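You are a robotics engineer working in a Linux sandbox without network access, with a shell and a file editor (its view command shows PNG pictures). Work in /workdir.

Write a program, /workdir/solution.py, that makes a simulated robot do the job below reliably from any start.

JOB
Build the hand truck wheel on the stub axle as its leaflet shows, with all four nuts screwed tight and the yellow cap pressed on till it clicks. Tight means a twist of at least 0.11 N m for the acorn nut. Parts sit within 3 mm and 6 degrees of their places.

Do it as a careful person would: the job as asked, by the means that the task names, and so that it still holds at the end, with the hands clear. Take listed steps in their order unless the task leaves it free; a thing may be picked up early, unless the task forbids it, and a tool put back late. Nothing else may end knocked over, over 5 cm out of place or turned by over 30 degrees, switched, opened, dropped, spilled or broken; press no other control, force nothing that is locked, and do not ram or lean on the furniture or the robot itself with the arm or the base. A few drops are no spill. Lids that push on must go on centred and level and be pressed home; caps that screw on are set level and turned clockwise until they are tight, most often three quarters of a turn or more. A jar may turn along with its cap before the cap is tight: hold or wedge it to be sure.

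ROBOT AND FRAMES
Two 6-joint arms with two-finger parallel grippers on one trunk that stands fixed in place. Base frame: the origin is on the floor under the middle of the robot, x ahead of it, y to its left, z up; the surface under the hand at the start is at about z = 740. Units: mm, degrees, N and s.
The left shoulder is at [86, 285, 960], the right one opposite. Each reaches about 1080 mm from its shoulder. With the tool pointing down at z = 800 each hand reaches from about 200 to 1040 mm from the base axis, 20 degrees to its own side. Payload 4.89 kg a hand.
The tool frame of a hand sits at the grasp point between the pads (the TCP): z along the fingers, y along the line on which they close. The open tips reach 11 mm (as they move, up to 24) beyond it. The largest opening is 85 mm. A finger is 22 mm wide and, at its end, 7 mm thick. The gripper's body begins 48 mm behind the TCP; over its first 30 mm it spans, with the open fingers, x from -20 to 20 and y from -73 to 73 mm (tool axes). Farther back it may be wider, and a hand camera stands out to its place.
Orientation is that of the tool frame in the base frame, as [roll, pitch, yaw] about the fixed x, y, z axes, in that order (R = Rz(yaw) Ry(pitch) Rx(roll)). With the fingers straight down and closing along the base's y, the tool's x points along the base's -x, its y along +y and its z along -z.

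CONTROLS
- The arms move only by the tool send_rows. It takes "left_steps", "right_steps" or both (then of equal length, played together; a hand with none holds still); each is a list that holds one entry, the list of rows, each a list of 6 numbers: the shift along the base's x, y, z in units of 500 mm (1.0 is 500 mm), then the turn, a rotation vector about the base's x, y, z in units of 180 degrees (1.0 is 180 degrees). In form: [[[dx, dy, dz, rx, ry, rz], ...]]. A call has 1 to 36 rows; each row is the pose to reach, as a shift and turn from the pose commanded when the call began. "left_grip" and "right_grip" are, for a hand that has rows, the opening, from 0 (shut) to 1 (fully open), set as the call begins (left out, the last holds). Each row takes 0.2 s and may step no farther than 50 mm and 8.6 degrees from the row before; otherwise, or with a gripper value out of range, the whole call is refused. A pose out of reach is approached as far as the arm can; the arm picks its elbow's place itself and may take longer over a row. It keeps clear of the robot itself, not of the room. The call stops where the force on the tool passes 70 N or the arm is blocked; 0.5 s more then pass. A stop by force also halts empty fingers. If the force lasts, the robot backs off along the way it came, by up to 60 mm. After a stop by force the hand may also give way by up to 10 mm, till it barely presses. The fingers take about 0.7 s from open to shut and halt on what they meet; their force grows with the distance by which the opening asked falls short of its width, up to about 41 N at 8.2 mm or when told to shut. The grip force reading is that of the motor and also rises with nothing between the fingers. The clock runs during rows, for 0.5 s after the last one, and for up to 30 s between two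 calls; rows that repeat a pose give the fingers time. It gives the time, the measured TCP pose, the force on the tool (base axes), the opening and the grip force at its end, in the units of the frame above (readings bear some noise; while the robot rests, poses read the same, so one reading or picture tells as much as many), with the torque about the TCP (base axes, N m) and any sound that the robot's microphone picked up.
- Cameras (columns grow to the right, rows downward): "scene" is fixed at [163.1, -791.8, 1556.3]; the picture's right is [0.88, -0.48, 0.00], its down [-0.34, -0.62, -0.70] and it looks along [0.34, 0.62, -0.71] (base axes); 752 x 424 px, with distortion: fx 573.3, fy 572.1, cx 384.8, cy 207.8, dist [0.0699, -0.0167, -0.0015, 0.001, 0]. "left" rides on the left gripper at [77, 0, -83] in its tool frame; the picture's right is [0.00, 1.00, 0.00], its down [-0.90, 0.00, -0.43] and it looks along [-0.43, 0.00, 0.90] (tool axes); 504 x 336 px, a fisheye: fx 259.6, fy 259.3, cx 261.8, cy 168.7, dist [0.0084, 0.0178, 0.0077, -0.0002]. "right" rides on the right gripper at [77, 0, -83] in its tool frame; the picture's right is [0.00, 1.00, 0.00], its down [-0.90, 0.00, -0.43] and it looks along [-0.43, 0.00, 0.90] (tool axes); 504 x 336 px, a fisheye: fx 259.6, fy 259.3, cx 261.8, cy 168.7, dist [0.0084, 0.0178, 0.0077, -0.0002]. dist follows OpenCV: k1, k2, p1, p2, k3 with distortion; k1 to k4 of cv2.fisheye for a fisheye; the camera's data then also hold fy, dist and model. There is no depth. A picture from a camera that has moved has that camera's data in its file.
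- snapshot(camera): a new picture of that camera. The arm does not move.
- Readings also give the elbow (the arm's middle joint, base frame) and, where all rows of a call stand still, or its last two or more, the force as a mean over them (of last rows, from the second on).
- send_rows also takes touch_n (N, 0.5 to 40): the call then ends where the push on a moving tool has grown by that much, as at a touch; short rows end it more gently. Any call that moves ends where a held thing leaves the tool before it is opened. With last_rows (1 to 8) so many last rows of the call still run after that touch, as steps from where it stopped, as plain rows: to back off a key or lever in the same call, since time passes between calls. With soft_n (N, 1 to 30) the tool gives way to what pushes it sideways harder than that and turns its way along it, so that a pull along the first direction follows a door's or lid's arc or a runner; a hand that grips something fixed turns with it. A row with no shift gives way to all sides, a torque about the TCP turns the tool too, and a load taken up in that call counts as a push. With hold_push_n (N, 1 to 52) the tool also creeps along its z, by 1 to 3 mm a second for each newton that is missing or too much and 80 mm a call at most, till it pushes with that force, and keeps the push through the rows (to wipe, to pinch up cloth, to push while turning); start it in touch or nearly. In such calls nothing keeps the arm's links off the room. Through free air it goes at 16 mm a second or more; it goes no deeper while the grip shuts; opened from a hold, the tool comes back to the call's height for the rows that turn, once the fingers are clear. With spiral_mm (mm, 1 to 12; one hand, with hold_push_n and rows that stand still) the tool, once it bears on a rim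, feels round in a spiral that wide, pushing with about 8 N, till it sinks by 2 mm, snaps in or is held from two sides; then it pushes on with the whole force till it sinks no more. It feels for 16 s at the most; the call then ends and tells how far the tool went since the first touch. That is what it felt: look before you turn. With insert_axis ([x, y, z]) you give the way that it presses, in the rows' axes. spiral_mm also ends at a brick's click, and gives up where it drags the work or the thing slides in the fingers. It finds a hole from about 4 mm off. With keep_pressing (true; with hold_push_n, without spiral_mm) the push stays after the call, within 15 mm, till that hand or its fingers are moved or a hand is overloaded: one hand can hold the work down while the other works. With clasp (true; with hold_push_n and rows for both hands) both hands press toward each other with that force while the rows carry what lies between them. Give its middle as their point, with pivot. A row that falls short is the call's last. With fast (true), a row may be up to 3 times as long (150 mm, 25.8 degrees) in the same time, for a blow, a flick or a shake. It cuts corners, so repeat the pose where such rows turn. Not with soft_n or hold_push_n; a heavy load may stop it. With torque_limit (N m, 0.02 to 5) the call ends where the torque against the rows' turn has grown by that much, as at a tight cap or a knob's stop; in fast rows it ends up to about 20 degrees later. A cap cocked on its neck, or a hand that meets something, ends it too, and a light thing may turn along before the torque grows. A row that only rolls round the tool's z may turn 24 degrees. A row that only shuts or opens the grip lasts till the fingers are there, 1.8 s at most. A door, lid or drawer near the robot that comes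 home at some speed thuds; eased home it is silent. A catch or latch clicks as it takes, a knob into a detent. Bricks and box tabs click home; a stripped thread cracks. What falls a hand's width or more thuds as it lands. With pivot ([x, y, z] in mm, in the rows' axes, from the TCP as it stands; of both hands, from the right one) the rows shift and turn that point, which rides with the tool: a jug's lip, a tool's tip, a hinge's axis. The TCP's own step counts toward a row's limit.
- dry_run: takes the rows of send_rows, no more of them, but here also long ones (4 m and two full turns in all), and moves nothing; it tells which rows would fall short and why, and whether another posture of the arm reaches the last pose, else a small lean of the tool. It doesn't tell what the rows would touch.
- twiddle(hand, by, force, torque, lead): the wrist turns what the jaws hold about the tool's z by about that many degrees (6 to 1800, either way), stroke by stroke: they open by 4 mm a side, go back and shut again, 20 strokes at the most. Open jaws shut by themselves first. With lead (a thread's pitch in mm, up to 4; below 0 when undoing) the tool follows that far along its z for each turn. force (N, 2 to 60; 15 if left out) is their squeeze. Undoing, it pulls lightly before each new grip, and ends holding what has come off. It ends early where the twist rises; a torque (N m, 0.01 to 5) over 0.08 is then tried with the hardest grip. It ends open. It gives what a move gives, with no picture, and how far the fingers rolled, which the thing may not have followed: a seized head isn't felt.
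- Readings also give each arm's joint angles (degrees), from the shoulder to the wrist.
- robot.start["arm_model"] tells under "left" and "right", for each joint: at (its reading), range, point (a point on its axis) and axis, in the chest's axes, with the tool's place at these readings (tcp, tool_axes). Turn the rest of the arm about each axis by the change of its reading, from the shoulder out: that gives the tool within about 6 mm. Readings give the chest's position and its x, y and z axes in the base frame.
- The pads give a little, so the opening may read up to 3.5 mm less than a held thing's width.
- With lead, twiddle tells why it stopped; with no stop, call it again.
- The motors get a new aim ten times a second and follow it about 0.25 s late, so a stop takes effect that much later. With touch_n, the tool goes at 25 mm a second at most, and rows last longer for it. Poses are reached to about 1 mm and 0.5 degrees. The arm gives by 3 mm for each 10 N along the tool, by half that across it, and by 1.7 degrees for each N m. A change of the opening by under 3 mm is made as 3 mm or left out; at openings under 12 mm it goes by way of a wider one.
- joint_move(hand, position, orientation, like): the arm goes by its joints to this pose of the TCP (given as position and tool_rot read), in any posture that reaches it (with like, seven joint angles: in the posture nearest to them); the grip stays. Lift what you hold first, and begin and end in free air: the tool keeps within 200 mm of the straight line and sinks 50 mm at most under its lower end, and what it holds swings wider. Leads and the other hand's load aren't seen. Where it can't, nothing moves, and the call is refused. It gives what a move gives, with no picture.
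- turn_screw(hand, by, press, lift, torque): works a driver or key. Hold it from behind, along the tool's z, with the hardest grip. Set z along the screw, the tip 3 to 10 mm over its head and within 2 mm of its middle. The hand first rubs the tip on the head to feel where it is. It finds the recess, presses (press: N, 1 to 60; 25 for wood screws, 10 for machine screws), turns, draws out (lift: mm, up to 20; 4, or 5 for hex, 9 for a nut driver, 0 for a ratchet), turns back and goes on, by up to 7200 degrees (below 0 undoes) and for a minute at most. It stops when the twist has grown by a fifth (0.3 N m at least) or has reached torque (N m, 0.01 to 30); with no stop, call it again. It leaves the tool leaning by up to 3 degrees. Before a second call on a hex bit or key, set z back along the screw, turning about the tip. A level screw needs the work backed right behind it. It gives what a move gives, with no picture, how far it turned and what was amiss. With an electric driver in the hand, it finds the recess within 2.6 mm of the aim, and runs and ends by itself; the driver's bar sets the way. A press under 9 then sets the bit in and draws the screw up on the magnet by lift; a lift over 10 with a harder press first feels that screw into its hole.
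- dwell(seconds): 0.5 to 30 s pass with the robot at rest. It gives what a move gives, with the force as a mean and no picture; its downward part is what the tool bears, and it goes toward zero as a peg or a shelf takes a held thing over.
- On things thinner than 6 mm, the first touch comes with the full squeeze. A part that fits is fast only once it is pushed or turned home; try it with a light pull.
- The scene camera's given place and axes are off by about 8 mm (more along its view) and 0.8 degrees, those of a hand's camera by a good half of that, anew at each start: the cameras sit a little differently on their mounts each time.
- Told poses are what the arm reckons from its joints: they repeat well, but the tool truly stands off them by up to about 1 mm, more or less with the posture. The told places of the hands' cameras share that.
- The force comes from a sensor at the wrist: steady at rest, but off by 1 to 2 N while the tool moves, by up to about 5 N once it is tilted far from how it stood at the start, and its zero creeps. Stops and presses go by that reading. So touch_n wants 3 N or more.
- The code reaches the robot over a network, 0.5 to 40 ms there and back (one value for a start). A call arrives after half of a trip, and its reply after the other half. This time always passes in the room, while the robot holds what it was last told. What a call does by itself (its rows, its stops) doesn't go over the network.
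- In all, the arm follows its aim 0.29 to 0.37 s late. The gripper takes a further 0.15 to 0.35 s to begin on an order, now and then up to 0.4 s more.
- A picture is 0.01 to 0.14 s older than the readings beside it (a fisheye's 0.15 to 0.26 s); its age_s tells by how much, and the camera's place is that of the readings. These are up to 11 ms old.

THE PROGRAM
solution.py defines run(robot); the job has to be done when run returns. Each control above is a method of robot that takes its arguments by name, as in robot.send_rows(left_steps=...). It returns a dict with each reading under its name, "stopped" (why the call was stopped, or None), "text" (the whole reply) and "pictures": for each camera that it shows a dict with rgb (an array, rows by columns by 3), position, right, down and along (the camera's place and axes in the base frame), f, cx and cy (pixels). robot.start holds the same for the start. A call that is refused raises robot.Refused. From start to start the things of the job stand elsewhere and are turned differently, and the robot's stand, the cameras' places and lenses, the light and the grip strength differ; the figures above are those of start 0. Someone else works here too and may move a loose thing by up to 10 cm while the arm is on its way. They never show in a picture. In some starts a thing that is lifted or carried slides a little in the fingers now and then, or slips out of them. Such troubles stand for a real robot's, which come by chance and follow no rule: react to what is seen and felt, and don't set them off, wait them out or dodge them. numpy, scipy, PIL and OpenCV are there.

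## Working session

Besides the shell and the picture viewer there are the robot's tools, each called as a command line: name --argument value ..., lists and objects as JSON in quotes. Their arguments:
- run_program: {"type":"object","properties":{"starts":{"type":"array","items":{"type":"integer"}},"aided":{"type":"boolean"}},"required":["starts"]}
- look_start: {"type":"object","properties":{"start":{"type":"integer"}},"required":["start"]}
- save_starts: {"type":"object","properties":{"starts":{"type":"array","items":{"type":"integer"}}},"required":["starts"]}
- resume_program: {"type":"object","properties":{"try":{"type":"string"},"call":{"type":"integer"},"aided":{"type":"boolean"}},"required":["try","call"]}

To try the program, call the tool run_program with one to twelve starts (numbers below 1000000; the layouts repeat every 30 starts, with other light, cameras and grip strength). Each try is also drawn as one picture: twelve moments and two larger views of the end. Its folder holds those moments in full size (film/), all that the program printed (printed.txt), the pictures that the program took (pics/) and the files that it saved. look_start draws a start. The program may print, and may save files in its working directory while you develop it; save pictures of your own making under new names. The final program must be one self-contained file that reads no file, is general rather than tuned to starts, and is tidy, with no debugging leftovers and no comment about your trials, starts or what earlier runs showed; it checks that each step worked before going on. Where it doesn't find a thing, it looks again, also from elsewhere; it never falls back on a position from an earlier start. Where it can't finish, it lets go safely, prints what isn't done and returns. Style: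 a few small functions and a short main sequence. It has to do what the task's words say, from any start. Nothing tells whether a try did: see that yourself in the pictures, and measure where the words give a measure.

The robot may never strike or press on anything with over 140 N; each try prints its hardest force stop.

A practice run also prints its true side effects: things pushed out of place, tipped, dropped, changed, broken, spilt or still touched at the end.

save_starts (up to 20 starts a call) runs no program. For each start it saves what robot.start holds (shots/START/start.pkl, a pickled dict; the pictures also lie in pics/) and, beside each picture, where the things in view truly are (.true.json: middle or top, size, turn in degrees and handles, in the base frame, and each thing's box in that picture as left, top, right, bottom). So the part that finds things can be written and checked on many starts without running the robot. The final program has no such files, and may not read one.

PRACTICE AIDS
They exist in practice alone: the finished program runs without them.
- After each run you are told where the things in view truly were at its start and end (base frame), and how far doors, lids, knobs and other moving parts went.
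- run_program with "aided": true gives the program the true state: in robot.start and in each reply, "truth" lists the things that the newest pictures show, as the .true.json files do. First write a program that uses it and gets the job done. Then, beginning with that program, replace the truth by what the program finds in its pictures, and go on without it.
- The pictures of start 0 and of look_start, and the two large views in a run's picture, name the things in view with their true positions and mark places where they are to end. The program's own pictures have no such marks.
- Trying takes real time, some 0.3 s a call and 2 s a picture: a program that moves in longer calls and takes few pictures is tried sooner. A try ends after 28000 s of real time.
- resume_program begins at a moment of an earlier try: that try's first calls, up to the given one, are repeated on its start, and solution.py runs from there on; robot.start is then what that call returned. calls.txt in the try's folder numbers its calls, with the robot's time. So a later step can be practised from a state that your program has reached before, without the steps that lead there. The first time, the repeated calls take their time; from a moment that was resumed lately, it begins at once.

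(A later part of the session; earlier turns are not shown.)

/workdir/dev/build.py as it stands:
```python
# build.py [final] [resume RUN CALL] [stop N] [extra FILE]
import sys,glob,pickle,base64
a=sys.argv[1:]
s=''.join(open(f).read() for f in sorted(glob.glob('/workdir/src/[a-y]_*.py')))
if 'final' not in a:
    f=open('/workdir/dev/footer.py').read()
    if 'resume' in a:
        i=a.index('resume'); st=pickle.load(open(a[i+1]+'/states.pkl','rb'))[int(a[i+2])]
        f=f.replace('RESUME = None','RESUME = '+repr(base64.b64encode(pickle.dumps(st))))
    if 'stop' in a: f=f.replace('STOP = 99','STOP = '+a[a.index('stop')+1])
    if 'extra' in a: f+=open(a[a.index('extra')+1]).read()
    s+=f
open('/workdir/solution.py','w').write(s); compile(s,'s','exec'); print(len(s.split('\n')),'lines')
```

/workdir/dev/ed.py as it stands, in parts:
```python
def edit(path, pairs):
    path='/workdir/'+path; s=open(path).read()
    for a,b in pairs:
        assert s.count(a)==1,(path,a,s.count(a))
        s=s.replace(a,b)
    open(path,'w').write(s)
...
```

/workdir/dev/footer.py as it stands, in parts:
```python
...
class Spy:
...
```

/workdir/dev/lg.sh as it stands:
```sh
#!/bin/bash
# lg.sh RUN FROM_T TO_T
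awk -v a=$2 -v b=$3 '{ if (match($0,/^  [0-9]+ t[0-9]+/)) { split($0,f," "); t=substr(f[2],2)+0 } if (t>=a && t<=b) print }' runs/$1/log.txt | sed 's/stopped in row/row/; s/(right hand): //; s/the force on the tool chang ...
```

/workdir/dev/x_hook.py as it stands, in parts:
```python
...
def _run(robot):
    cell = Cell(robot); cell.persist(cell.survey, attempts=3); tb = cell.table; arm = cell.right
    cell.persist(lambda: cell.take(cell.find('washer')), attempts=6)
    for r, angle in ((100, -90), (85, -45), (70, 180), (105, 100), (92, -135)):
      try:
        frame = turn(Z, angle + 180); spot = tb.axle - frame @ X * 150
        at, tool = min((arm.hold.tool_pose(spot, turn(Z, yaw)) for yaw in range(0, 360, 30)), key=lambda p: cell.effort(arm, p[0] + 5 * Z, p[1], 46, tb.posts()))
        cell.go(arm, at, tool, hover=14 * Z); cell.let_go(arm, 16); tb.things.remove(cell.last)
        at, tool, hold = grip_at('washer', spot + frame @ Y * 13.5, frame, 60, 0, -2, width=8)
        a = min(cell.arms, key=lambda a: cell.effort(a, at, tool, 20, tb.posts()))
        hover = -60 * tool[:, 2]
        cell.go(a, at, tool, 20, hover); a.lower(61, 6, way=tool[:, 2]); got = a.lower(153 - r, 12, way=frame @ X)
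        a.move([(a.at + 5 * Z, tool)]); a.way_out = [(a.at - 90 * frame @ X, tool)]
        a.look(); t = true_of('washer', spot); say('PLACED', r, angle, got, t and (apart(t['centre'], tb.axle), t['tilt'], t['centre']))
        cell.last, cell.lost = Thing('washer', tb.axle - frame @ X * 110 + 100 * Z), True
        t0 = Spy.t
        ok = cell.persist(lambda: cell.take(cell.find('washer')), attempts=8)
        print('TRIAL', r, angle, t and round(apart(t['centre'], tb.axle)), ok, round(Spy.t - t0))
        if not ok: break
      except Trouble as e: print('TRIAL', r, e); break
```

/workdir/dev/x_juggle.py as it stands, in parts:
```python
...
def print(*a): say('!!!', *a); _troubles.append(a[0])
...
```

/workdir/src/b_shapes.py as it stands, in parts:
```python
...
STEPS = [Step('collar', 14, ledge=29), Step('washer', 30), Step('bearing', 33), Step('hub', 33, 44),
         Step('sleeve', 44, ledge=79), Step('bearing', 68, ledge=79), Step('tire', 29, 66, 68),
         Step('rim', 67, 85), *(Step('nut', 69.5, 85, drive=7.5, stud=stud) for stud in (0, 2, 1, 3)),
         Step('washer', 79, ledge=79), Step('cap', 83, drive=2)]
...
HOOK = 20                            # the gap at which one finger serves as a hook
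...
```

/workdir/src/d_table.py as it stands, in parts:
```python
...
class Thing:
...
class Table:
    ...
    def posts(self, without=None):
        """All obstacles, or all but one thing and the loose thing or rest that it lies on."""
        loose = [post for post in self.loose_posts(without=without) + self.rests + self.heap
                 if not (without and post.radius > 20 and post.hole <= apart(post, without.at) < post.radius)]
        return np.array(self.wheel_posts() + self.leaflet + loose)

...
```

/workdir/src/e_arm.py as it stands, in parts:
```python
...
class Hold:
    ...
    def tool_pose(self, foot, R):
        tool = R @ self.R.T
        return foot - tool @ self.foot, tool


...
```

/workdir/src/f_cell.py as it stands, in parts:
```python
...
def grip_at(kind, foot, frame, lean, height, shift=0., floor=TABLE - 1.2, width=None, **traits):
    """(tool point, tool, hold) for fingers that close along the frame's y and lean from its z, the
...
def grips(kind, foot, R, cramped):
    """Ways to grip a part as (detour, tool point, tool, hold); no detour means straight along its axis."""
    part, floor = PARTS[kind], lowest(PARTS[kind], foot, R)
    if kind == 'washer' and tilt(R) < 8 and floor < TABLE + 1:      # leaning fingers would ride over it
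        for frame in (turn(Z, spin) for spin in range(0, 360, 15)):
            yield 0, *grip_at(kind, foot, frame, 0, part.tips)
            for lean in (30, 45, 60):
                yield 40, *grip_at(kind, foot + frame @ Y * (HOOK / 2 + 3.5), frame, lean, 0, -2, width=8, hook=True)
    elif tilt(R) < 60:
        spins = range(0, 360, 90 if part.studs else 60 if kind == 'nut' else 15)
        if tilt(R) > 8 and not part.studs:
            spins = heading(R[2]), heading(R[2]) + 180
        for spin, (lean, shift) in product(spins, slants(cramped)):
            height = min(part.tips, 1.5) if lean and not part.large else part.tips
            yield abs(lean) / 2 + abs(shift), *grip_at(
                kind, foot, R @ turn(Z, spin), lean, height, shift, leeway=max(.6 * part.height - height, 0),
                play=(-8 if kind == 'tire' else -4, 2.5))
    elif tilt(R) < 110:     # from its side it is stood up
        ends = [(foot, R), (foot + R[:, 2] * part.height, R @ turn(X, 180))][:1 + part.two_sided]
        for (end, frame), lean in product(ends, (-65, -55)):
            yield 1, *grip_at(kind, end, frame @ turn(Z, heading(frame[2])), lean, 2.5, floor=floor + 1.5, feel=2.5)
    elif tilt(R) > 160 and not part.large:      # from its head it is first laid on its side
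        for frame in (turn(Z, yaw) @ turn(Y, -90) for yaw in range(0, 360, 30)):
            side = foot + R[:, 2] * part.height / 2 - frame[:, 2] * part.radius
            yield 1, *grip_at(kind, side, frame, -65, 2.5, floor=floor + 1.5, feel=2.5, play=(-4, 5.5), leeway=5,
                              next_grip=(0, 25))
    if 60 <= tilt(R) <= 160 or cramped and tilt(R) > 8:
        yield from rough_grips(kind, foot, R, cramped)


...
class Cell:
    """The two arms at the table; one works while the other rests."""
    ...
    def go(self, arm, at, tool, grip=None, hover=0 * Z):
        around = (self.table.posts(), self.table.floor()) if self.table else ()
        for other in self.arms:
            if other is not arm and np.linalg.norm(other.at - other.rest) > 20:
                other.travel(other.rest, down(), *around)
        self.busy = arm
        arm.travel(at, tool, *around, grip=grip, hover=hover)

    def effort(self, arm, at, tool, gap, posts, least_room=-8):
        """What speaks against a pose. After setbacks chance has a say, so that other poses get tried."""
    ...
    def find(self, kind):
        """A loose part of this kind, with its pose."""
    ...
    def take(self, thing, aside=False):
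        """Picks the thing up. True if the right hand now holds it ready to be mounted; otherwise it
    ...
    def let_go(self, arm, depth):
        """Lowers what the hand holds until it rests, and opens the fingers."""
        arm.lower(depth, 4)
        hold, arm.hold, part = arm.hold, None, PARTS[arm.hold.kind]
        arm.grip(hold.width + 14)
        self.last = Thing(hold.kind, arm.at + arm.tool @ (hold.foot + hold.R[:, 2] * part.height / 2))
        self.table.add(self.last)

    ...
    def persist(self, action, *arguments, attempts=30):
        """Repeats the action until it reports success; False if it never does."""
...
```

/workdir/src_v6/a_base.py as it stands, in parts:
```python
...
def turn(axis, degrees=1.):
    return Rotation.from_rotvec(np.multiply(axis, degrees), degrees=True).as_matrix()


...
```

resume_program --try "runs/028_start94" --call 316 --aided true

```text
start 94: the program ran to its end; ended at 523 s after 95 calls; force stops 0; side effects: none; picture: runs/037_start94/film.png
truly, at the start (base frame, mm): axle collar middle [725.0, -155.0, 748.0], turned -173.0 degrees; axle washer middle [780.0, -378.0, 755.0], turned -90.0 degrees; ball bearing middle [730.0, -293.0, 745.0], turned 157.0 degrees; wheel hub middle [508.0, -297.0, 766.0], turned -78.0 degrees; spacer sleeve middle [749.0, -209.0, 752.0], turned 83.0 degrees; ball bearing middle [680.0, -414.0, 745.0], turned 143.0 degrees; foam tire middle [454.0, -20.0, 766.0], turned 174.0 degrees; rim plate middle [517.0, -519.0, 746.0], turned -5.0 degrees; axle washer middle [780.0, -442.0, 755.0], turned -90.0 degrees; acorn nut middle [680.0, -95.0, 747.0], turned -126.0 degrees; acorn nut middle [867.0, 112.0, 747.0], turned 99.0 degrees; acorn nut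 middle [705.0, 121.0, 747.0], turned 68.0 degrees; acorn nut middle [550.0, 135.0, 747.0], turned 38.0 degrees; axle cap middle [642.0, -327.0, 751.0], turned -140.0 degrees
truly, at the end (base frame, mm): axle collar middle [616.0, -200.0, 762.0], turned -169.0 degrees; axle washer middle [615.0, -200.0, 771.0], turned -118.0 degrees; ball bearing middle [615.0, -200.0, 778.0], turned -30.0 degrees; wheel hub middle [615.0, -200.0, 799.0], turned -90.0 degrees; spacer sleeve middle [615.0, -200.0, 796.0], turned 121.0 degrees; ball bearing middle [615.0, -200.0, 813.0], turned 147.0 degrees; foam tire middle [616.0, -199.0, 795.0], turned 157.0 degrees; rim plate middle [615.0, -200.0, 813.0], turned -1.0 degrees; axle washer middle [464.0, -199.0, 741.0], turned -173.0 degrees; acorn nut middle [779.0, -75.0, 747.0], turned -120.0 degrees; acorn nut middle [867.0, 112.0, 747.0], turned 99.0 degrees; acorn nut middle [705.0, 121.0, 747.0], turned 68.0 degrees; acorn nut middle [550.0, 135.0, 747.0], turned 38.0 degrees; axle cap middle [555.0, -399.0, 751.0], turned -111.0 degrees; filter cover middle [590.0, 710.0, 773.0], turned -90.0 degrees
[464] TRIAL 100 -90 151 True 33
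[515] TRIAL 85 -45 150 True 36
[523] TRIAL 70 the right arm cannot get there
```

```bash
cd /workdir && bash dev/lg.sh 037_start94 410 470 200
```

```text
  323 t411 r go.travel 5 {'fast': True, 'grip': 51} p[ 779.7 -440.7  801.2] F[ 0.5 -0.5  0.3] Tz0.0 gap51.3 q[-12, 43, 83, 125, 90, 93]   
  324 t413 r close_on.lower 7 {'touch_n': 6} p[ 779.8 -441.1  775.7] F[ 0.3 -0.4  0.2] Tz0.01 gap51.3 q[-12, 45, 83, 128, 90, 93]   
  325 t415 r close_on.grip 1 {'grip': 0} p[ 779.8 -441.   775.6] F[ 0.4 -0.3  0.1] Tz0.0 gap29.6 q[-12, 45, 83, 128, 90, 93]   
  327 t418 r go.travel 10  p[ 614.4 -349.8  774.9] F[ 0.2 -0.3 -0.2] Tz0.0 gap29.6 q[-7, 29, 114, 143, 90, 84]   
  328 t419 r let_go.lower 5 {'touch_n': 4} p[ 614.6 -349.9  764.2] F[ 0.4 -0.6  0.8] Tz-0.01 gap29.6 q[-7, 31, 114, 144, 90, 84] row 5 TOUCH   
  329 t420 r let_go.grip 1 {'grip': 46} p[ 614.6 -349.9  764.1] F[ 0.1 -0.4 -0.1] Tz-0.01 gap46.0 q[-7, 31, 114, 144, 90, 84]   
  331 t421 r go.travel 1  p[ 614.1 -350.   802.7] F[ 0.6 -0.6 -0.6] Tz0.0 gap46.0 q[-7, 26, 113, 139, 90, 84]   
  332 t425 r go.travel 15 {'fast': True, 'grip': 20} p[ 601.4 -416.3  791.2] F[ 1.7  0.2 -2.4] Tz0.26 gap20.1 q[-34, 38, 106, 99, 44, -144]   
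  333 t427 r _run.lower 14 {'touch_n': 6} p[ 601.7 -385.7  773.8] F[ 1.7  0.4 -2.7] Tz0.26 gap20.1 q[-32, 39, 108, 105, 42, -141] row 9 TOUCH   
  334 t431 r _run.lower 13 {'touch_n': 12} p[ 601.5 -332.7  773.4] F[ 1.7 -0.1 -3. ] Tz0.27 gap19.8 q[-27, 38, 112, 112, 39, -135]   
  335 t432 r run._run 1  p[ 601.1 -332.7  778.6] F[ 1.5  0.4 -3.1] Tz0.24 gap19.8 q[-27, 37, 112, 112, 39, -135]   
PLACED 100 -90 53.053411402265226 ((151.37944088174464), 0, [614.0, -351.0, 741.0])
==== <lambda> () call 336 t432 nut[779. -75.]1.00 nut[547. 136.]0.95 nut[703. 122.]0.92 nut[865. 114.]0.81 cap[ 553. -398.]0.99 collar[ 675. -191.]0.62 collar[ 673. -237.]0.35 collar[479. -58.]0.36 co
  337 t434 r go.travel 2  p[ 601.7 -422.1  778.6] F[ 1.8 -0.1 -2.5] Tz0.28 gap20.1 q[-35, 39, 105, 100, 45, -144]   
  339 t436 r go.travel 2  p[ 602.  -422.8  830.6] F[ 1.9 -0.1 -3.1] Tz0.28 gap20.1 q[-35, 34, 105, 94, 45, -144]   
  340 t438 r go.travel 9 {'fast': True, 'grip': 85} p[ 614.4 -310.   930.3] F[ 0.4 -0.4 -0.4] Tz0.0 gap85.1 q[-2, 15, 105, 120, 90, -48]   
  342 t440 r look_at.spin 4  p[ 614.6 -310.2  930.4] F[ 0.3 -0.4  0.1] Tz0.01 gap85.1 q[-3, 15, 105, 120, 90, -138]   
EXAMINE washer [ 655.38 -262.82  825.5 ] 0.23 for washer
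  345 t443 r go.travel 9 {'fast': True, 'grip': 85} p[ 655.3 -262.9  901.9] F[ 0.4 -0.3  0.6] Tz0.01 gap85.1 q[2, 23, 99, 122, 90, -42]   
  347 t445 r look_at.spin 4  p[ 655.1 -262.8  901.6] F[ 0.1 -0.4  0.2] Tz0.0 gap85.1 q[2, 23, 99, 122, 90, -133]   
EXAMINE washer [ 579.38 -268.82  819.5 ] 0.18 for washer
  350 t449 r go.travel 9 {'fast': True, 'grip': 85} p[ 579.  -269.3  895.5] F[ 0.5 -0.4  0.2] Tz0.02 gap85.1 q[2, 15, 112, 126, 90, -43]   
  352 t451 r look_at.spin 4  p[ 579.2 -268.9  895.7] F[0.6 0.  0.4] Tz0.02 gap85.1 q[2, 15, 112, 126, 90, -133]   
EXAMINE washer [ 615.38 -348.82  751.  ] 0.68 for washer
  355 t455 r go.travel 9 {'fast': True, 'grip': 85} p[ 597.  -366.8  822.8] F[1.2 0.4 0. ] Tz0.07 gap85.1 q[-17, 20, 127, 156, 72, -61]   
  357 t456 r look_at.spin 4  p[ 596.8 -366.9  822.5] F[1.3 0.3 0.4] Tz0.06 gap85.1 q[-17, 20, 127, 156, 72, -151]   
 MEASURE #358 merit 41.0 clarity 1.84 washer c[ 613.12 -351.26  741.94] tilt 0.0 yaw 0.1 dir -180 | err [-0.88 -0.26  0.94] true tilt 0 yaw -68.0
 MEASURE #358 merit 6.0 clarity 0.74 nut c[ 613.22 -351.66  752.28] tilt 0.0 yaw 33.0 dir -180 | err [-165.78 -276.66    5.28] true tilt 90 yaw -120.0
 MEASURE #358 merit 8.3 clarity 0.93 nut c[ 611.78 -358.8   744.6 ] tilt 88.6 yaw -82.1 dir 11 | err [-167.22 -283.8    -2.4 ] true tilt 90 yaw -120.0
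 FIT recognise #358 moved [0.06 0.26 0.  ] turned [0.   0.   0.01] len 514 sharp 1.82 washer c[ 613.19 -351.    741.5 ] tilt 0.0 yaw 0.1 dir -180 | err [-0.81  0.    0.5 ] true tilt 0 yaw -68.0
TAKE washer [ 613.19 -351.    741.5 ] aside=False
  360 t458 r go.travel 1  p[ 596.5 -367.   831.6] F[ 1.8  0.6 -0.3] Tz0.06 gap85.1 q[-17, 18, 126, 155, 72, -150]   
  361 t461 r go.travel 7 {'fast': True, 'grip': 51} p[ 613.7 -351.1  787.3] F[ 0.2 -0.5  0.5] Tz0.0 gap51.3 q[-7, 28, 114, 142, 90, -127]   
  362 t463 r close_on.lower 7 {'touch_n': 6} p[ 613.4 -351.1  762.6] F[ 0.4 -0.3  0.2] Tz0.01 gap51.3 q[-7, 31, 114, 145, 90, -127]   
  363 t464 r close_on.grip 1 {'grip': 0} p[ 613.3 -351.   763.9] F[0.5 0.3 2.7] Tz-0.02 gap31.5 q[-7, 30, 114, 145, 90, -127]   
!!! TRIAL 100 -90 151 True 33
  365 t467 r go.travel 11  p[ 720.5 -305.5  777.8] F[ 0.3 -0.5  0.5] Tz0.01 gap31.5 q[-2, 40, 94, 133, 90, -122]   
  366 t469 r let_go.lower 5 {'touch_n': 4} p[ 721.  -305.7  763.6] F[ 0.2 -0.5  0.8] Tz0.02 gap31.5 q[-2, 41, 94, 135, 90, -122] row 5 TOUCH   
  367 t470 r let_go.grip 1 {'grip': 46} p[ 721.  -305.7  763.6] F[ 0.3 -0.3  0.3] Tz0.01 gap46.4 q[-2, 41, 94, 135, 90, -122]   
```

```bash
cd /workdir && cat > /tmp/e.py <<'EOF'
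import sys; sys.path.insert(0,'/workdir/dev')
from ed import *
edit('src/f_cell.py',[("""            for lean in (30, 45, 60):
                yield 40, *grip_at(kind, foot + frame @ Y * (HOOK / 2 + 3.5), frame, lean, 0, -2, width=8, hook=True)
""","""            for lean in (-30, -45, -60):
                yield 40, *grip_at(kind, foot + frame @ Y * (HOOK / 2 + 3.5), frame, lean, 0, 2, width=8, hook=True)
""")])
edit('dev/x_hook.py',[("spot + frame @ Y * 13.5, frame, 60, 0, -2, width=8)","spot - frame @ Y * 13.5, turn(Z, angle), -60, 0, 2, width=8)"),
("((100, -90), (85, -45), (70, 180), (105, 100), (92, -135))","((100, -90), (85, -135), (92, 100), (105, 135), (70, -110))")])
EOF
python3 /tmp/e.py; python3 dev/build.py resume runs/028_start94 316 extra dev/x_hook.py
```

```text
1636 lines
```

resume_program --try "runs/028_start94" --call 316 --aided true

```text
start 94: the program ran to its end; ended at 639 s after 197 calls; force stops 0; side effects: none; picture: runs/038_start94/film.png
truly, at the start (base frame, mm): axle collar middle [725.0, -155.0, 748.0], turned -173.0 degrees; axle washer middle [780.0, -378.0, 755.0], turned -90.0 degrees; ball bearing middle [730.0, -293.0, 745.0], turned 157.0 degrees; wheel hub middle [508.0, -297.0, 766.0], turned -78.0 degrees; spacer sleeve middle [749.0, -209.0, 752.0], turned 83.0 degrees; ball bearing middle [680.0, -414.0, 745.0], turned 143.0 degrees; foam tire middle [454.0, -20.0, 766.0], turned 174.0 degrees; rim plate middle [517.0, -519.0, 746.0], turned -5.0 degrees; axle washer middle [780.0, -442.0, 755.0], turned -90.0 degrees; acorn nut middle [680.0, -95.0, 747.0], turned -126.0 degrees; acorn nut middle [867.0, 112.0, 747.0], turned 99.0 degrees; acorn nut middle [705.0, 121.0, 747.0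], turned 68.0 degrees; acorn nut middle [550.0, 135.0, 747.0], turned 38.0 degrees; axle cap middle [642.0, -327.0, 751.0], turned -140.0 degrees
truly, at the end (base frame, mm): wheel hub middle [615.0, -200.0, 799.0], turned -90.0 degrees; ball bearing middle [615.0, -200.0, 813.0], turned 147.0 degrees; foam tire middle [616.0, -199.0, 795.0], turned 157.0 degrees; rim plate middle [615.0, -200.0, 813.0], turned -1.0 degrees; axle washer middle [608.0, -306.0, 741.0], turned 115.0 degrees; acorn nut middle [779.0, -75.0, 747.0], turned -120.0 degrees; acorn nut middle [867.0, 112.0, 747.0], turned 99.0 degrees; acorn nut middle [705.0, 121.0, 747.0], turned 68.0 degrees; acorn nut middle [550.0, 135.0, 747.0], turned 38.0 degrees; axle cap middle [555.0, -399.0, 751.0], turned -111.0 degrees; filter cover middle [590.0, 710.0, 773.0], turned -90.0 degrees; wheel leaflet middle [944.0, -184.0, 873.0], turned -89.0 degrees
[508] no washer found
[592] no washer found
[636] TRIAL 100 -90 117 True 205
[639] TRIAL 85 ('the washer slipped out of the fingers', Thing(kind='washer', at=array([ 540.89, -318.24,  835.15]), strength=1.0, pose=None))
```

```bash
cd /workdir && bash dev/lg.sh 038_start94 420 640 170 | grep -v 'look_at.spin\|go.travel' 
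```

```text
  329 t420 r let_go.grip 1 {'grip': 46} p[ 614.4 -349.9  764. ] F[ 0.4 -0.1  0.3] Tz0.0 gap46.0 q[-7, 31, 114, 145, 90, 83]   
  333 t427 r _run.lower 14 {'touch_n': 6} p[ 628.6 -363.9  761.7] F[ 0.6 -1.1 -0.5] Tz0.23 gap19.8 q[-28, 42, 105, 108, 40, 43]   
  334 t430 r _run.lower 13 {'touch_n': 12} p[ 627.8 -331.6  761.5] F[ 1.2  1.2 -0.9] Tz0.27 gap19.8 q[-26, 42, 107, 112, 38, 46] row 9 TOUCH   
  335 t430 r run._run 1  p[ 628.1 -332.3  765.7] F[ 1.4  0.1 -3.2] Tz0.23 gap20.1 q[-25, 41, 108, 112, 39, 47]   
PLACED 100 -90 32.049647585277114 ((117.3889323770731), 0, [613.0, -317.0, 741.0])
==== <lambda> () call 336 t430 nut[779. -75.]1.00 nut[547. 136.]0.95 nut[703. 122.]0.92 nut[865. 114.]0.81 cap[ 553. -398.]0.99 collar[ 675. -191.]0.62 collar[ 673. -237.
EXAMINE washer [ 611.38 -202.82  837.5 ] 0.24 for washer
 MEASURE #348 merit 8.6 clarity 0.89 washer c[ 607.45 -205.78  837.24] tilt 7.2 yaw -0.5 dir -143 | err [ -5.55 111.22  96.24] true tilt 0 yaw -66.0
 MEASURE #348 merit 5.5 clarity 0.70 nut c[ 607.   -214.28  854.28] tilt 0.0 yaw 31.8 dir -180 | err [-172.   -139.28  107.28] true tilt 90 yaw -120.0
 MEASURE #348 merit 10.6 clarity 1.00 washer c[ 609.59 -204.04  829.35] tilt 31.0 yaw -136.8 dir 47 | err [ -3.41 112.96  88.35] true tilt 0 yaw -66.0
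EXAMINE washer [ 657.38 -260.82  819.5 ] 0.24 for washer
 MEASURE #353 merit 5.4 clarity 0.73 washer c[ 641.13 -246.3   834.77] tilt 66.9 yaw -58.7 dir 122 | err [28.13 70.7  93.77] true tilt 0 yaw -66.0
EXAMINE washer [ 573.38 -262.82  819.5 ] 0.22 for washer
EXAMINE washer [ 607.38 -314.82  751.  ] 0.91 for washer
 MEASURE #363 merit 14.8 clarity 1.15 washer c[ 612.8  -316.89  740.96] tilt 0.0 yaw 0.0 dir -180 | err [-0.2   0.11 -0.04] true tilt 0 yaw -66.0
 MEASURE #363 merit 5.2 clarity 0.73 washer c[ 597.06 -297.1   802.27] tilt 99.6 yaw -158.2 dir -103 | err [-15.94  19.9   61.27] true tilt 0 yaw -66.0
 MEASURE #363 merit 14.4 clarity 1.13 washer c[ 612.34 -316.91  742.39] tilt 0.0 yaw 0.0 dir -180 | err [-0.66  0.09  1.39] true tilt 0 yaw -66.0
EXAMINE nut [779.33 -74.87 751.2 ] 1.00 for washer
 MEASURE #368 merit 17.5 clarity 1.34 nut c[779.35 -74.99 747.73] tilt 94.6 yaw -29.7 dir -29 | err [0.35 0.01 0.73] true tilt 90 yaw -120.0
 MEASURE #368 merit 6.3 clarity 0.81 washer c[779.97 -73.53 752.49] tilt 85.1 yaw 113.1 dir -123 | err [166.97 243.47  11.49] true tilt 0 yaw -66.0
 FIT recognise #368 moved [-0.11 -0.07  0.  ] turned [-0.   -0.   -0.47] len 402 sharp 1.27 nut c[779.26 -74.96 747.5 ] tilt 90.0 yaw -119.5 dir -29 | err [0.26 0.04 0.5 
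EXAMINE nut [864.58 114.38 751.  ] 0.81 for washer
 MEASURE #373 merit 19.1 clarity 1.26 nut c[866.03 113.41 749.06] tilt 90.6 yaw 119.1 dir -167 | err [-0.97  1.41  2.06] true tilt 90 yaw 99.0
 FIT recognise #373 moved [ 0.76 -0.18  0.  ] turned [-0.   -0.   -1.03] len 405 sharp 1.26 nut c[866.83 113.02 747.5 ] tilt 90.0 yaw 102.3 dir -168 | err [-0.17  1.02  0
EXAMINE nut [702.58 122.38 751.  ] 0.92 for washer
 MEASURE #378 merit 19.2 clarity 1.32 nut c[704.88 121.56 747.92] tilt 89.5 yaw 61.9 dir 159 | err [-0.12  0.56  0.92] true tilt 90 yaw 68.0
 FIT recognise #378 moved [ 0.02 -0.11  0.  ] turned [-0.    0.    0.06] len 420 sharp 1.33 nut c[704.9  121.47 747.5 ] tilt 90.0 yaw 68.8 dir 159 | err [-0.1   0.47  0.5
EXAMINE nut [546.58 136.38 751.  ] 0.95 for washer
 MEASURE #383 merit 21.9 clarity 1.40 nut c[549.9  135.07 748.14] tilt 89.0 yaw -93.2 dir 128 | err [-0.1   0.07  1.14] true tilt 90 yaw 38.0
 FIT recognise #383 moved [ 0.02 -0.1   0.  ] turned [-0.    0.    0.03] len 432 sharp 1.41 nut c[549.92 134.97 747.5 ] tilt 90.0 yaw -141.5 dir 129 | err [-0.08 -0.03  0
!!! no washer found
EXAMINE washer [ 610.58 -321.62  751.  ] 0.52 for washer
 MEASURE #410 merit 15.4 clarity 1.17 washer c[ 612.93 -316.68  741.47] tilt 0.0 yaw -0.0 dir -180 | err [-0.07  0.32  0.47] true tilt 0 yaw -66.0
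 MEASURE #410 merit 4.8 clarity 0.70 washer c[ 597.22 -297.48  802.07] tilt 98.3 yaw -41.1 dir -101 | err [-15.78  19.52  61.07] true tilt 0 yaw -66.0
 MEASURE #410 merit 14.1 clarity 1.20 washer c[ 611.45 -317.75  746.32] tilt 38.8 yaw -118.7 dir 58 | err [-1.55 -0.75  5.32] true tilt 0 yaw -66.0
EXAMINE nut [778.58 -75.62 751.  ] 0.79 for washer
 MEASURE #415 merit 23.6 clarity 1.47 nut c[779.35 -74.65 748.09] tilt 88.1 yaw 114.5 dir -30 | err [0.35 0.35 1.09] true tilt 90 yaw -120.0
 FIT recognise #415 moved [0.12 0.15 0.  ] turned [-0.    0.    0.78] len 402 sharp 1.47 nut c[779.38 -74.64 747.5 ] tilt 90.0 yaw 60.4 dir -30 | err [0.38 0.36 0.5 ] tru
EXAMINE nut [866.58 114.38 751.  ] 0.86 for washer
 MEASURE #421 merit 2.8 clarity 0.54 washer c[864.39 104.63 754.47] tilt 91.4 yaw -22.4 dir -79 | err [251.39 421.63  13.47] true tilt 0 yaw -66.0
 MEASURE #421 merit 18.7 clarity 1.36 nut c[867.07 113.21 747.25] tilt 84.1 yaw 43.4 dir -172 | err [0.07 1.21 0.25] true tilt 90 yaw 99.0
 MEASURE #421 merit 5.7 clarity 0.78 washer c[869.   111.76 750.75] tilt 90.0 yaw -177.0 dir -84 | err [256.   428.76   9.75] true tilt 0 yaw -66.0
 FIT recognise #421 moved [-0.39  0.05  0.  ] turned [-0.    0.   -0.74] len 424 sharp 1.34 nut c[866.75 113.13 747.5 ] tilt 90.0 yaw 97.3 dir -173 | err [-0.25  1.13  0.
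EXAMINE nut [702.58 122.38 751.  ] 0.91 for washer
 MEASURE #426 merit 3.3 clarity 0.60 washer c[697.65 115.37 758.28] tilt 84.3 yaw 92.1 dir -117 | err [ 84.65 432.37  17.28] true tilt 0 yaw -66.0
 MEASURE #426 merit 18.1 clarity 1.37 nut c[704.67 121.09 748.43] tilt 90.4 yaw -127.8 dir 157 | err [-0.33  0.09  1.43] true tilt 90 yaw 68.0
 FIT recognise #426 moved [-0.02  0.22  0.  ] turned [-0.   -0.    0.39] len 388 sharp 1.33 nut c[704.68 121.38 747.5 ] tilt 90.0 yaw -112.3 dir 158 | err [-0.32  0.38  0
EXAMINE nut [546.58 136.38 751.  ] 0.94 for washer
 MEASURE #431 merit 15.2 clarity 1.26 nut c[550.29 135.72 747.59] tilt 89.2 yaw 9.0 dir 131 | err [0.29 0.72 0.59] true tilt 90 yaw 38.0
 FIT recognise #431 moved [-0.06 -0.02  0.  ] turned [-0.    0.    0.34] len 387 sharp 1.26 nut c[550.28 135.74 747.5 ] tilt 90.0 yaw 40.9 dir 131 | err [0.28 0.74 0.5 ] 
!!! no washer found
EXAMINE washer [ 573.38 -136.82  819.5 ] 0.24 for washer
EXAMINE washer [ 573.38 -262.82  819.5 ] 0.19 for washer
EXAMINE washer [ 611.38 -316.82  751.  ] 0.81 for washer
 MEASURE #494 merit 40.9 clarity 1.90 washer c[ 612.67 -316.09  740.9 ] tilt 0.0 yaw -0.0 dir -180 | err [-0.33  0.91 -0.1 ] true tilt 0 yaw -66.0
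 MEASURE #494 merit 7.5 clarity 0.91 nut c[ 621.48 -318.05  746.86] tilt 93.0 yaw 173.9 dir 98 | err [-157.52 -243.05   -0.14] true tilt 90 yaw -120.0
 MEASURE #494 merit 7.6 clarity 0.92 nut c[ 604.84 -316.43  746.51] tilt 89.7 yaw -21.2 dir 69 | err [-174.16 -241.43   -0.49] true tilt 90 yaw -120.0
 FIT recognise #494 moved [ 0.07 -0.13  0.  ] turned [ 0.  0. -0.] len 434 sharp 1.89 washer c[ 612.74 -316.21  741.5 ] tilt 0.0 yaw -0.0 dir -180 | err [-0.26  0.79  0.5
TAKE washer [ 612.74 -316.21  741.5 ] aside=False
  497 t616 r drag.grip 1 {'grip': 20} p[ 610.3 -333.2  789.5] F[1.9 1.5 0.4] Tz0.04 gap19.8 q[-19, 38, 137, 208, 58, 141]   
  498 t618 r drag.lower 7 {'touch_n': 6} p[ 609.8 -332.9  765.3] F[1.7 1.6 4.8] Tz0.05 gap19.8 q[-19, 42, 136, 212, 58, 141]   
  499 t621 r drag.lower 10 {'touch_n': 12} p[ 576.3 -352.9  765.3] F[4.5 3.9 5.6] Tz0.07 gap19.8 q[-24, 42, 142, 214, 55, 136]   
EXAMINE washer [ 578.96 -335.73  741.5 ] 0.00 for washer
 MEASURE #506 merit 32.5 clarity 1.64 washer c[ 580.79 -333.76  741.32] tilt 0.0 yaw -0.0 dir -180 | err [-1.21  0.24  0.32] true tilt 0 yaw -66.0
 FIT recognise #506 moved [-0.04  0.01  0.  ] turned [0. 0. 0.] len 505 sharp 1.65 washer c[ 580.75 -333.75  741.5 ] tilt 0.0 yaw -0.0 dir -180 | err [-1.25  0.25  0.5 ] 
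TAKE washer [ 580.75 -333.75  741.5 ] aside=False
  510 t634 r close_on.lower 7 {'touch_n': 6} p[ 581.1 -333.8  762.3] F[ 0.1 -0.4 -0.1] Tz0.01 gap51.3 q[-5, 28, 120, 148, 90, 85]   
  511 t636 r close_on.grip 1 {'grip': 0} p[ 581.  -333.5  763.8] F[-1.8 -0.4  4.9] Tz-0.02 gap29.6 q[-5, 28, 119, 147, 90, 85]   
!!! TRIAL 100 -90 117 True 205
!!! TRIAL 85 ('the washer slipped out of the fingers', Thing(kind='washer', at=([ 540.89, -318.24,  835.15]), strength=1.0, pose=None))
```

```bash
cd /workdir && cat > dev/x_hook2.py <<'EOF'


# dev only: a flat washer under the tire's edge
def _run(robot):
    cell = Cell(robot); cell.persist(cell.survey, attempts=3); tb = cell.table; arm = cell.right
    r, angle = RR, AA
    def place():
        if not cell.take(cell.find('washer')): return False
        spot = tb.axle + turn(Z, angle) @ X * r
        at, tool = min((arm.hold.tool_pose(spot, turn(Z, yaw)) for yaw in range(0, 360, 30)), key=lambda p: cell.effort(arm, p[0] + 5 * Z, p[1], 46, tb.posts()))
        cell.go(arm, at, tool, hover=14 * Z); cell.let_go(arm, 16); tb.things.remove(cell.last); return True
    cell.persist(place)
    cell.persist(mount, cell, STEPS[6]); cell.persist(mount, cell, STEPS[7])
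    cell.last, cell.lost = Thing('washer', tb.axle + turn(Z, angle) @ X * 110 + 100 * Z), True
    t0 = Spy.t
    ok = cell.persist(lambda: cell.take(cell.find('washer')), attempts=10)
    print('TRIAL', r, angle, ok, round(Spy.t - t0))
EOF
grep '====' runs/028_start94/log.txt | grep "tire'" | cut -c1-110; sed 's/RR, AA/98, -60/' dev/x_hook2.py > /tmp/x.py; python3 dev/build.py resume runs/028_start94 $(grep '====' runs/028_start94/log.txt | grep "tire'" | sed 's/.*call \([0-9]*\).*/\1/') extra /tmp/x.py
```

```text
==== mount (Step(kind='tire', seat=29, entry=66, ledge=68, drive=0.0, stud=None),) call 278 t346 nut[779. -75.
1630 lines
```

resume_program --try "runs/028_start94" --call 278 --aided true

```text
start 94: the program ran to its end; ended at 709 s after 282 calls; force stops 0; side effects: tw washer1 is still touched; picture: runs/039_start94/film.png
truly, at the start (base frame, mm): axle collar middle [725.0, -155.0, 748.0], turned -173.0 degrees; axle washer middle [780.0, -378.0, 755.0], turned -90.0 degrees; ball bearing middle [730.0, -293.0, 745.0], turned 157.0 degrees; wheel hub middle [508.0, -297.0, 766.0], turned -78.0 degrees; spacer sleeve middle [749.0, -209.0, 752.0], turned 83.0 degrees; ball bearing middle [680.0, -414.0, 745.0], turned 143.0 degrees; foam tire middle [454.0, -20.0, 766.0], turned 174.0 degrees; rim plate middle [517.0, -519.0, 746.0], turned -5.0 degrees; axle washer middle [780.0, -442.0, 755.0], turned -90.0 degrees; acorn nut middle [680.0, -95.0, 747.0], turned -126.0 degrees; acorn nut middle [867.0, 112.0, 747.0], turned 99.0 degrees; acorn nut middle [705.0, 121.0, 747.0], turned 68.0 degrees; acorn nut middle [550.0, 135.0, 747.0], turned 38.0 degrees; axle cap middle [642.0, -327.0, 751.0], turned -140.0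 degrees
truly, at the end (base frame, mm): wheel hub middle [615.0, -200.0, 799.0], turned -90.0 degrees; ball bearing middle [615.0, -200.0, 813.0], turned 147.0 degrees; foam tire middle [615.0, -200.0, 795.0], turned 97.0 degrees; rim plate middle [615.0, -200.0, 813.0], turned -1.0 degrees; acorn nut middle [779.0, -75.0, 747.0], turned -120.0 degrees; acorn nut middle [867.0, 112.0, 747.0], turned 99.0 degrees; acorn nut middle [705.0, 121.0, 747.0], turned 68.0 degrees; acorn nut middle [550.0, 135.0, 747.0], turned 38.0 degrees; wheel leaflet middle [944.0, -184.0, 873.0], turned -89.0 degrees; filter cover middle [590.0, 710.0, 773.0], turned -90.0 degrees
[441] there is no way to grip the washer
[541] no washer found
[546] there is no way to grip the washer
[569] there is no way to grip the washer
[575] there is no way to grip the washer
[594] the fingers missed the washer
[709] TRIAL 98 -60 True 282
```

```bash
cd /workdir && bash dev/lg.sh 039_start94 405 710 170 | grep -v 'look_at.spin\|go.travel\|nut c\[' 
```

```text
 MEASURE #317 merit 70.5 clarity 1.66 rim c[ 516.51 -517.89  746.  ] tilt 0.0 yaw -4.5 dir -180 | err [-0.49  1.11 -0.  ] true tilt 0 yaw -5.0
 MEASURE #317 merit 52.1 clarity 1.65 upturned rim c[ 516.43 -517.97  751.69] tilt 0.0 yaw 1.8 dir -180
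 FIT recognise #317 moved [-0. -0.  0.] turned [ 0.    0.   -0.01] len 3321 sharp 1.70 rim c[ 516.51 -517.89  746.  ] tilt 0.0 yaw -4.5 dir -180 | err [-0.49  1.11  0.  ]
TAKE rim [ 516.51 -517.89  746.  ] aside=False
  320 t412 r close_on.lower 7 {'touch_n': 6} p[ 517.1 -518.3  764.7] F[0.3 0.  0.3] Tz0.0 gap67.3 q[-29, 23, 129, 152, 90, -114]   
  321 t413 r close_on.grip 1 {'grip': 0} p[ 517.  -518.2  764.7] F[ 0.6 -0.5  0.3] Tz0.01 gap48.3 q[-29, 23, 129, 152, 90, -114]   
 FIT aim #324 moved [-0.8  -0.06  0.78] turned [ 0.18 -0.07 -0.23] len 0 sharp 0 rim c[ 613.92 -199.78  859.41] tilt 0.3 yaw 89.8 dir 47 | err [-0.08  0.22  0.41] true ti
  325 t418 r mount.aim 1  p[ 615.5 -199.8  876.9] F[ 0.  -0.5 -0.8] Tz0.01 gap48.3 q[9, 23, 103, 126, 90, -81]   
  326 t422 r sink.lower 15 {'touch_n': 7} p[ 615.8 -199.7  831.6] F[-1.1 -0.5  4.6] Tz0.02 gap48.3 q[9, 27, 105, 132, 90, -81]   
  327 t424 r mount.grip 1 {'grip': 58} p[ 615.7 -199.7  831.6] F[ 0.5 -0.2  0.1] Tz0.02 gap58.1 q[9, 27, 105, 133, 90, -81]   
 FIT match #331 moved [0.02 0.2  0.  ] turned [0.   0.   0.07] len 262 sharp 2.11 (([ 614.6 , -199.42,  773.  ]), (-0.2), ([615.0, -200.0, 799.0], 0.0))
 WHEEL #331 True [ 614.6  -199.42  740.  ] yaw -0.2 ([615.0, -200.0, 799.0], 0.0)
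 FIT height_over_seat #331 moved [ 0.29 -0.17  1.02] turned [-0.03 -0.23  0.44] len 1891 sharp 1.83 rim c[ 614.86 -199.59  814.02] tilt 0.2 yaw 0.2 dir -7 | err [-0.14  0
==== <lambda> () call 331 t427 nut[779. -75.]1.00 nut[547. 136.]0.95 nut[703. 122.]0.92 nut[865. 114.]0.81 cap[ 553. -398.]0.99 collar[ 675. -191.]0.62 collar[ 673. -237.
EXAMINE washer [ 608.38 -216.08  855.5 ] 0.18 for washer
 MEASURE #341 merit 11.0 clarity 1.08 washer c[ 619.46 -213.52  854.49] tilt 98.6 yaw 24.0 dir -40 | err [  4.46 -13.52  83.49] true tilt 0 yaw -118.0
 MEASURE #341 merit 9.3 clarity 1.00 washer c[ 607.61 -212.48  849.23] tilt 97.9 yaw 175.4 dir -154 | err [ -7.39 -12.48  78.23] true tilt 0 yaw -118.0
EXAMINE washer [ 661.58 -284.88  751.  ] 0.89 for washer
 MEASURE #346 merit 26.3 clarity 1.62 washer c[ 661.91 -282.3   745.02] tilt 11.0 yaw 116.6 dir 74 | err [-1.09  0.7  -0.98] true tilt 16 yaw 143.0
 FIT recognise #346 moved [0.15 0.25 0.  ] turned [-0.    0.    0.14] len 433 sharp 1.62 washer c[ 662.06 -282.05  744.53] tilt 11.0 yaw 116.7 dir 74 | err [-0.94  0.95 -
TAKE washer [ 662.06 -282.05  744.53] aside=False
!!! there is no way to grip the washer
EXAMINE washer [ 576.38 -268.08  819.5 ] 0.32 for washer
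EXAMINE washer [ 652.38 -264.08  819.5 ] 0.20 for washer
 MEASURE #357 merit 11.5 clarity 1.09 washer c[ 662.36 -282.54  741.91] tilt 8.9 yaw 120.4 dir -56 | err [-0.64  0.46 -4.09] true tilt 16 yaw 143.0
 MEASURE #357 merit 6.0 clarity 0.84 washer c[ 666.64 -286.99  773.34] tilt 93.8 yaw -30.4 dir -57 | err [ 3.64 -3.99 27.34] true tilt 16 yaw 143.0
EXAMINE washer [ 662.06 -282.05  744.53] 0.00 for washer
 MEASURE #362 merit 14.4 clarity 1.20 washer c[ 662.47 -282.53  744.86] tilt 10.5 yaw 117.8 dir 94 | err [-0.53  0.47 -1.14] true tilt 16 yaw 143.0
EXAMINE nut [779.33 -74.87 751.2 ] 1.00 for washer
EXAMINE nut [864.58 114.38 751.  ] 0.81 for washer
EXAMINE nut [702.58 122.38 751.  ] 0.92 for washer
 MEASURE #377 merit 4.4 clarity 0.66 washer c[702.19 116.47 754.48] tilt 73.1 yaw -112.4 dir 65 | err [ 87.19 316.47 -16.52] true tilt 0 yaw -118.0
EXAMINE nut [546.58 136.38 751.  ] 0.95 for washer
EXAMINE nut [841.33  19.13 751.  ] 0.22 for washer
 MEASURE #387 merit 5.4 clarity 0.75 washer c[843.51  16.58 753.22] tilt 95.1 yaw -159.0 dir -178 | err [228.51 216.58 -17.78] true tilt 0 yaw -118.0
!!! no washer found
EXAMINE washer [ 664.06 -286.05  751.  ] 0.73 for washer
 MEASURE #440 merit 25.2 clarity 1.59 washer c[ 662.03 -282.66  744.63] tilt 15.1 yaw -112.9 dir 71 | err [-0.97  0.34 -1.37] true tilt 16 yaw 143.0
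 FIT recognise #440 moved [-0.31 -0.5   0.  ] turned [-0.    0.    0.45] len 435 sharp 1.56 washer c[ 661.73 -283.16  745.62] tilt 15.1 yaw -112.5 dir 71 | err [-1.27 -0.
TAKE washer [ 661.73 -283.16  745.62] aside=False
!!! there is no way to grip the washer
EXAMINE washer [ 573.38 -262.82  819.5 ] 0.27 for washer
EXAMINE washer [ 575.38 -134.82  819.5 ] 0.25 for washer
EXAMINE washer [ 657.38 -138.82  819.5 ] 0.23 for washer
EXAMINE washer [ 661.73 -283.16  745.62] 0.00 for washer
 MEASURE #461 merit 17.6 clarity 1.32 washer c[ 662.8  -282.67  743.15] tilt 12.1 yaw 113.3 dir 76 | err [-0.2   0.33 -2.85] true tilt 16 yaw 143.0
 FIT recognise #461 moved [-0.38 -0.81  0.  ] turned [-0.   -0.    0.24] len 443 sharp 1.40 washer c[ 662.42 -283.48  744.81] tilt 12.1 yaw 113.5 dir 76 | err [-0.58 -0.4
TAKE washer [ 662.42 -283.48  744.81] aside=False
!!! there is no way to grip the washer
EXAMINE washer [ 662.42 -283.48  744.81] 0.00 for washer
 MEASURE #466 merit 26.3 clarity 1.62 washer c[ 662.04 -282.85  745.25] tilt 14.3 yaw -112.3 dir 74 | err [-0.96  0.15 -0.75] true tilt 16 yaw 143.0
 MEASURE #466 merit 5.8 clarity 0.75 washer c[ 662.89 -295.32  771.77] tilt 54.3 yaw -54.9 dir 124 | err [ -0.11 -12.32  25.77] true tilt 16 yaw 143.0
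 FIT recognise #466 moved [-0.06 -0.07  0.  ] turned [ 0.   -0.    0.59] len 444 sharp 1.60 washer c[ 661.98 -282.92  745.4 ] tilt 14.3 yaw -111.7 dir 75 | err [-1.02  0.
TAKE washer [ 661.98 -282.92  745.4 ] aside=False
!!! there is no way to grip the washer
EXAMINE washer [ 661.98 -282.92  745.4 ] 0.00 for washer
 MEASURE #471 merit 13.2 clarity 1.14 washer c[ 661.78 -281.73  744.16] tilt 14.2 yaw -67.2 dir 106 | err [-1.22  1.27 -1.84] true tilt 16 yaw 143.0
 FIT recognise #471 moved [ 0.3  -0.61  0.  ] turned [-0.    0.   -0.37] len 444 sharp 1.21 washer c[ 662.08 -282.35  745.39] tilt 14.2 yaw -67.5 dir 106 | err [-0.92  0.
TAKE washer [ 662.08 -282.35  745.39] aside=False
  474 t591 r close_on.lower 16 {'touch_n': 6} p[ 665.9 -295.7  764.9] F[ 0.9 -0.7 -2.5] Tz0.09 gap51.3 q[-15, 42, 95, 111, 53, 50]   
  475 t592 r close_on.grip 1 {'grip': 0} p[ 666.4 -295.6  765.4] F[ 2.2 -0.3  0. ] Tz0.07 gap8.7 q[-15, 42, 95, 111, 53, 50]   
  476 t594 r close_on.grip 1 {'grip': 51} p[ 665.7 -296.   764.2] F[ 0.9 -0.6 -2.6] Tz0.08 gap51.3 q[-15, 42, 95, 111, 53, 50]   
!!! the fingers missed the washer
EXAMINE nut [778.58 -71.62 751.  ] 0.67 for washer
EXAMINE nut [864.58 114.38 751.  ] 0.87 for washer
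 MEASURE #488 merit 3.6 clarity 0.62 washer c[864.18 117.67 752.88] tilt 87.3 yaw 37.3 dir -81 | err [249.18 317.67 -18.12] true tilt 0 yaw -118.0
EXAMINE nut [702.58 122.38 751.  ] 0.91 for washer
EXAMINE nut [546.58 138.38 751.  ] 0.95 for washer
 MEASURE #498 merit 6.6 clarity 0.82 washer c[549.55 138.38 753.11] tilt 84.6 yaw 48.1 dir -150 | err [-65.45 338.38 -17.89] true tilt 0 yaw -118.0
EXAMINE nut [ 847.33 -397.25  751.  ] 0.36 for washer
EXAMINE nut [ 895.33 -415.25  751.  ] 0.42 for washer
EXAMINE cap [ 565.33 -399.25  751.  ] 0.74 for washer
 MEASURE #515 merit 2.8 clarity 0.52 washer c[ 555.65 -400.06  750.69] tilt 20.9 yaw 117.4 dir -64 | err [ -85.35 -104.06    9.69] true tilt 0 yaw 156.0
EXAMINE nut [ 623.33 -303.25  751.  ] 0.39 for washer
 MEASURE #521 merit 13.5 clarity 1.10 washer c[ 640.17 -296.03  740.55] tilt 0.0 yaw 0.0 dir -180 | err [-0.83 -0.03 -0.45] true tilt 0 yaw 156.0
 MEASURE #521 merit 6.6 clarity 0.76 washer c[ 634.99 -300.3   757.64] tilt 0.0 yaw 0.0 dir -180 | err [-6.01 -4.3  16.64] true tilt 0 yaw 156.0
 MEASURE #521 merit 4.2 clarity 0.70 washer c[ 625.4  -301.75  750.41] tilt 90.6 yaw 160.1 dir -143 | err [-15.6   -5.75   9.41] true tilt 0 yaw 156.0
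 FIT recognise #521 moved [-0.04 -0.19  0.  ] turned [0. 0. 0.] len 425 sharp 1.25 washer c[ 640.13 -296.22  741.5 ] tilt 0.0 yaw 0.0 dir -180 | err [-0.87 -0.22  0.5 ] t
TAKE washer [ 640.13 -296.22  741.5 ] aside=False
  524 t651 r drag.grip 1 {'grip': 20} p[ 633.6 -372.4  796.9] F[ 1.8  0.4 -2.3] Tz0.27 gap20.1 q[-31, 36, 116, 126, 34, 61]   
  525 t655 r drag.lower 16 {'touch_n': 6} p[ 649.6 -314.2  761.7] F[ 1.1 -1.1  0.1] Tz0.26 gap20.1 q[-24, 42, 116, 142, 31, 72]   
  526 t658 r drag.lower 10 {'touch_n': 12} p[ 638.9 -351.   761.6] F[2.3 2.9 1.9] Tz0.25 gap20.1 q[-29, 41, 116, 135, 33, 64]   
EXAMINE nut [779.28 -74.86 747.5 ] 1.00 for washer
 MEASURE #532 merit 6.5 clarity 0.82 washer c[783.94 -75.22 752.12] tilt 86.8 yaw 107.7 dir -115 | err [168.94 124.78 -18.88] true tilt 0 yaw -118.0
EXAMINE nut [867.01 112.35 747.5 ] 1.00 for washer
EXAMINE nut [704.5  121.44 747.5 ] 1.00 for washer
EXAMINE nut [549.75 135.57 747.5 ] 1.00 for washer
 MEASURE #551 merit 6.9 clarity 0.84 washer c[549.5  138.56 752.46] tilt 84.5 yaw 48.5 dir -149 | err [-65.5  338.56 -18.54] true tilt 0 yaw -118.0
EXAMINE washer [ 629.93 -334.21  741.5 ] 0.00 for washer
 MEASURE #556 merit 26.6 clarity 1.53 washer c[ 629.03 -331.62  740.38] tilt 0.0 yaw 0.0 dir -180 | err [-0.97  0.38 -0.62] true tilt 0 yaw 153.0
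 FIT recognise #556 moved [-0.13 -0.24  0.  ] turned [0. 0. 0.] len 443 sharp 1.50 washer c[ 628.9  -331.86  741.5 ] tilt 0.0 yaw 0.0 dir -180 | err [-1.1   0.14  0.5 ] t
TAKE washer [ 628.9  -331.86  741.5 ] aside=False
  559 t707 r close_on.lower 7 {'touch_n': 6} p[ 629.3 -331.5  761.8] F[ 0.3  0.  -0.1] Tz0.01 gap51.3 q[-5, 32, 111, 144, 90, 100]   
  560 t709 r close_on.grip 1 {'grip': 0} p[ 629.2 -331.5  763.6] F[-0.7 -0.1  4.5] Tz0.0 gap31.2 q[-5, 32, 111, 144, 90, 100]   
!!! TRIAL 98 -60 True 282
```

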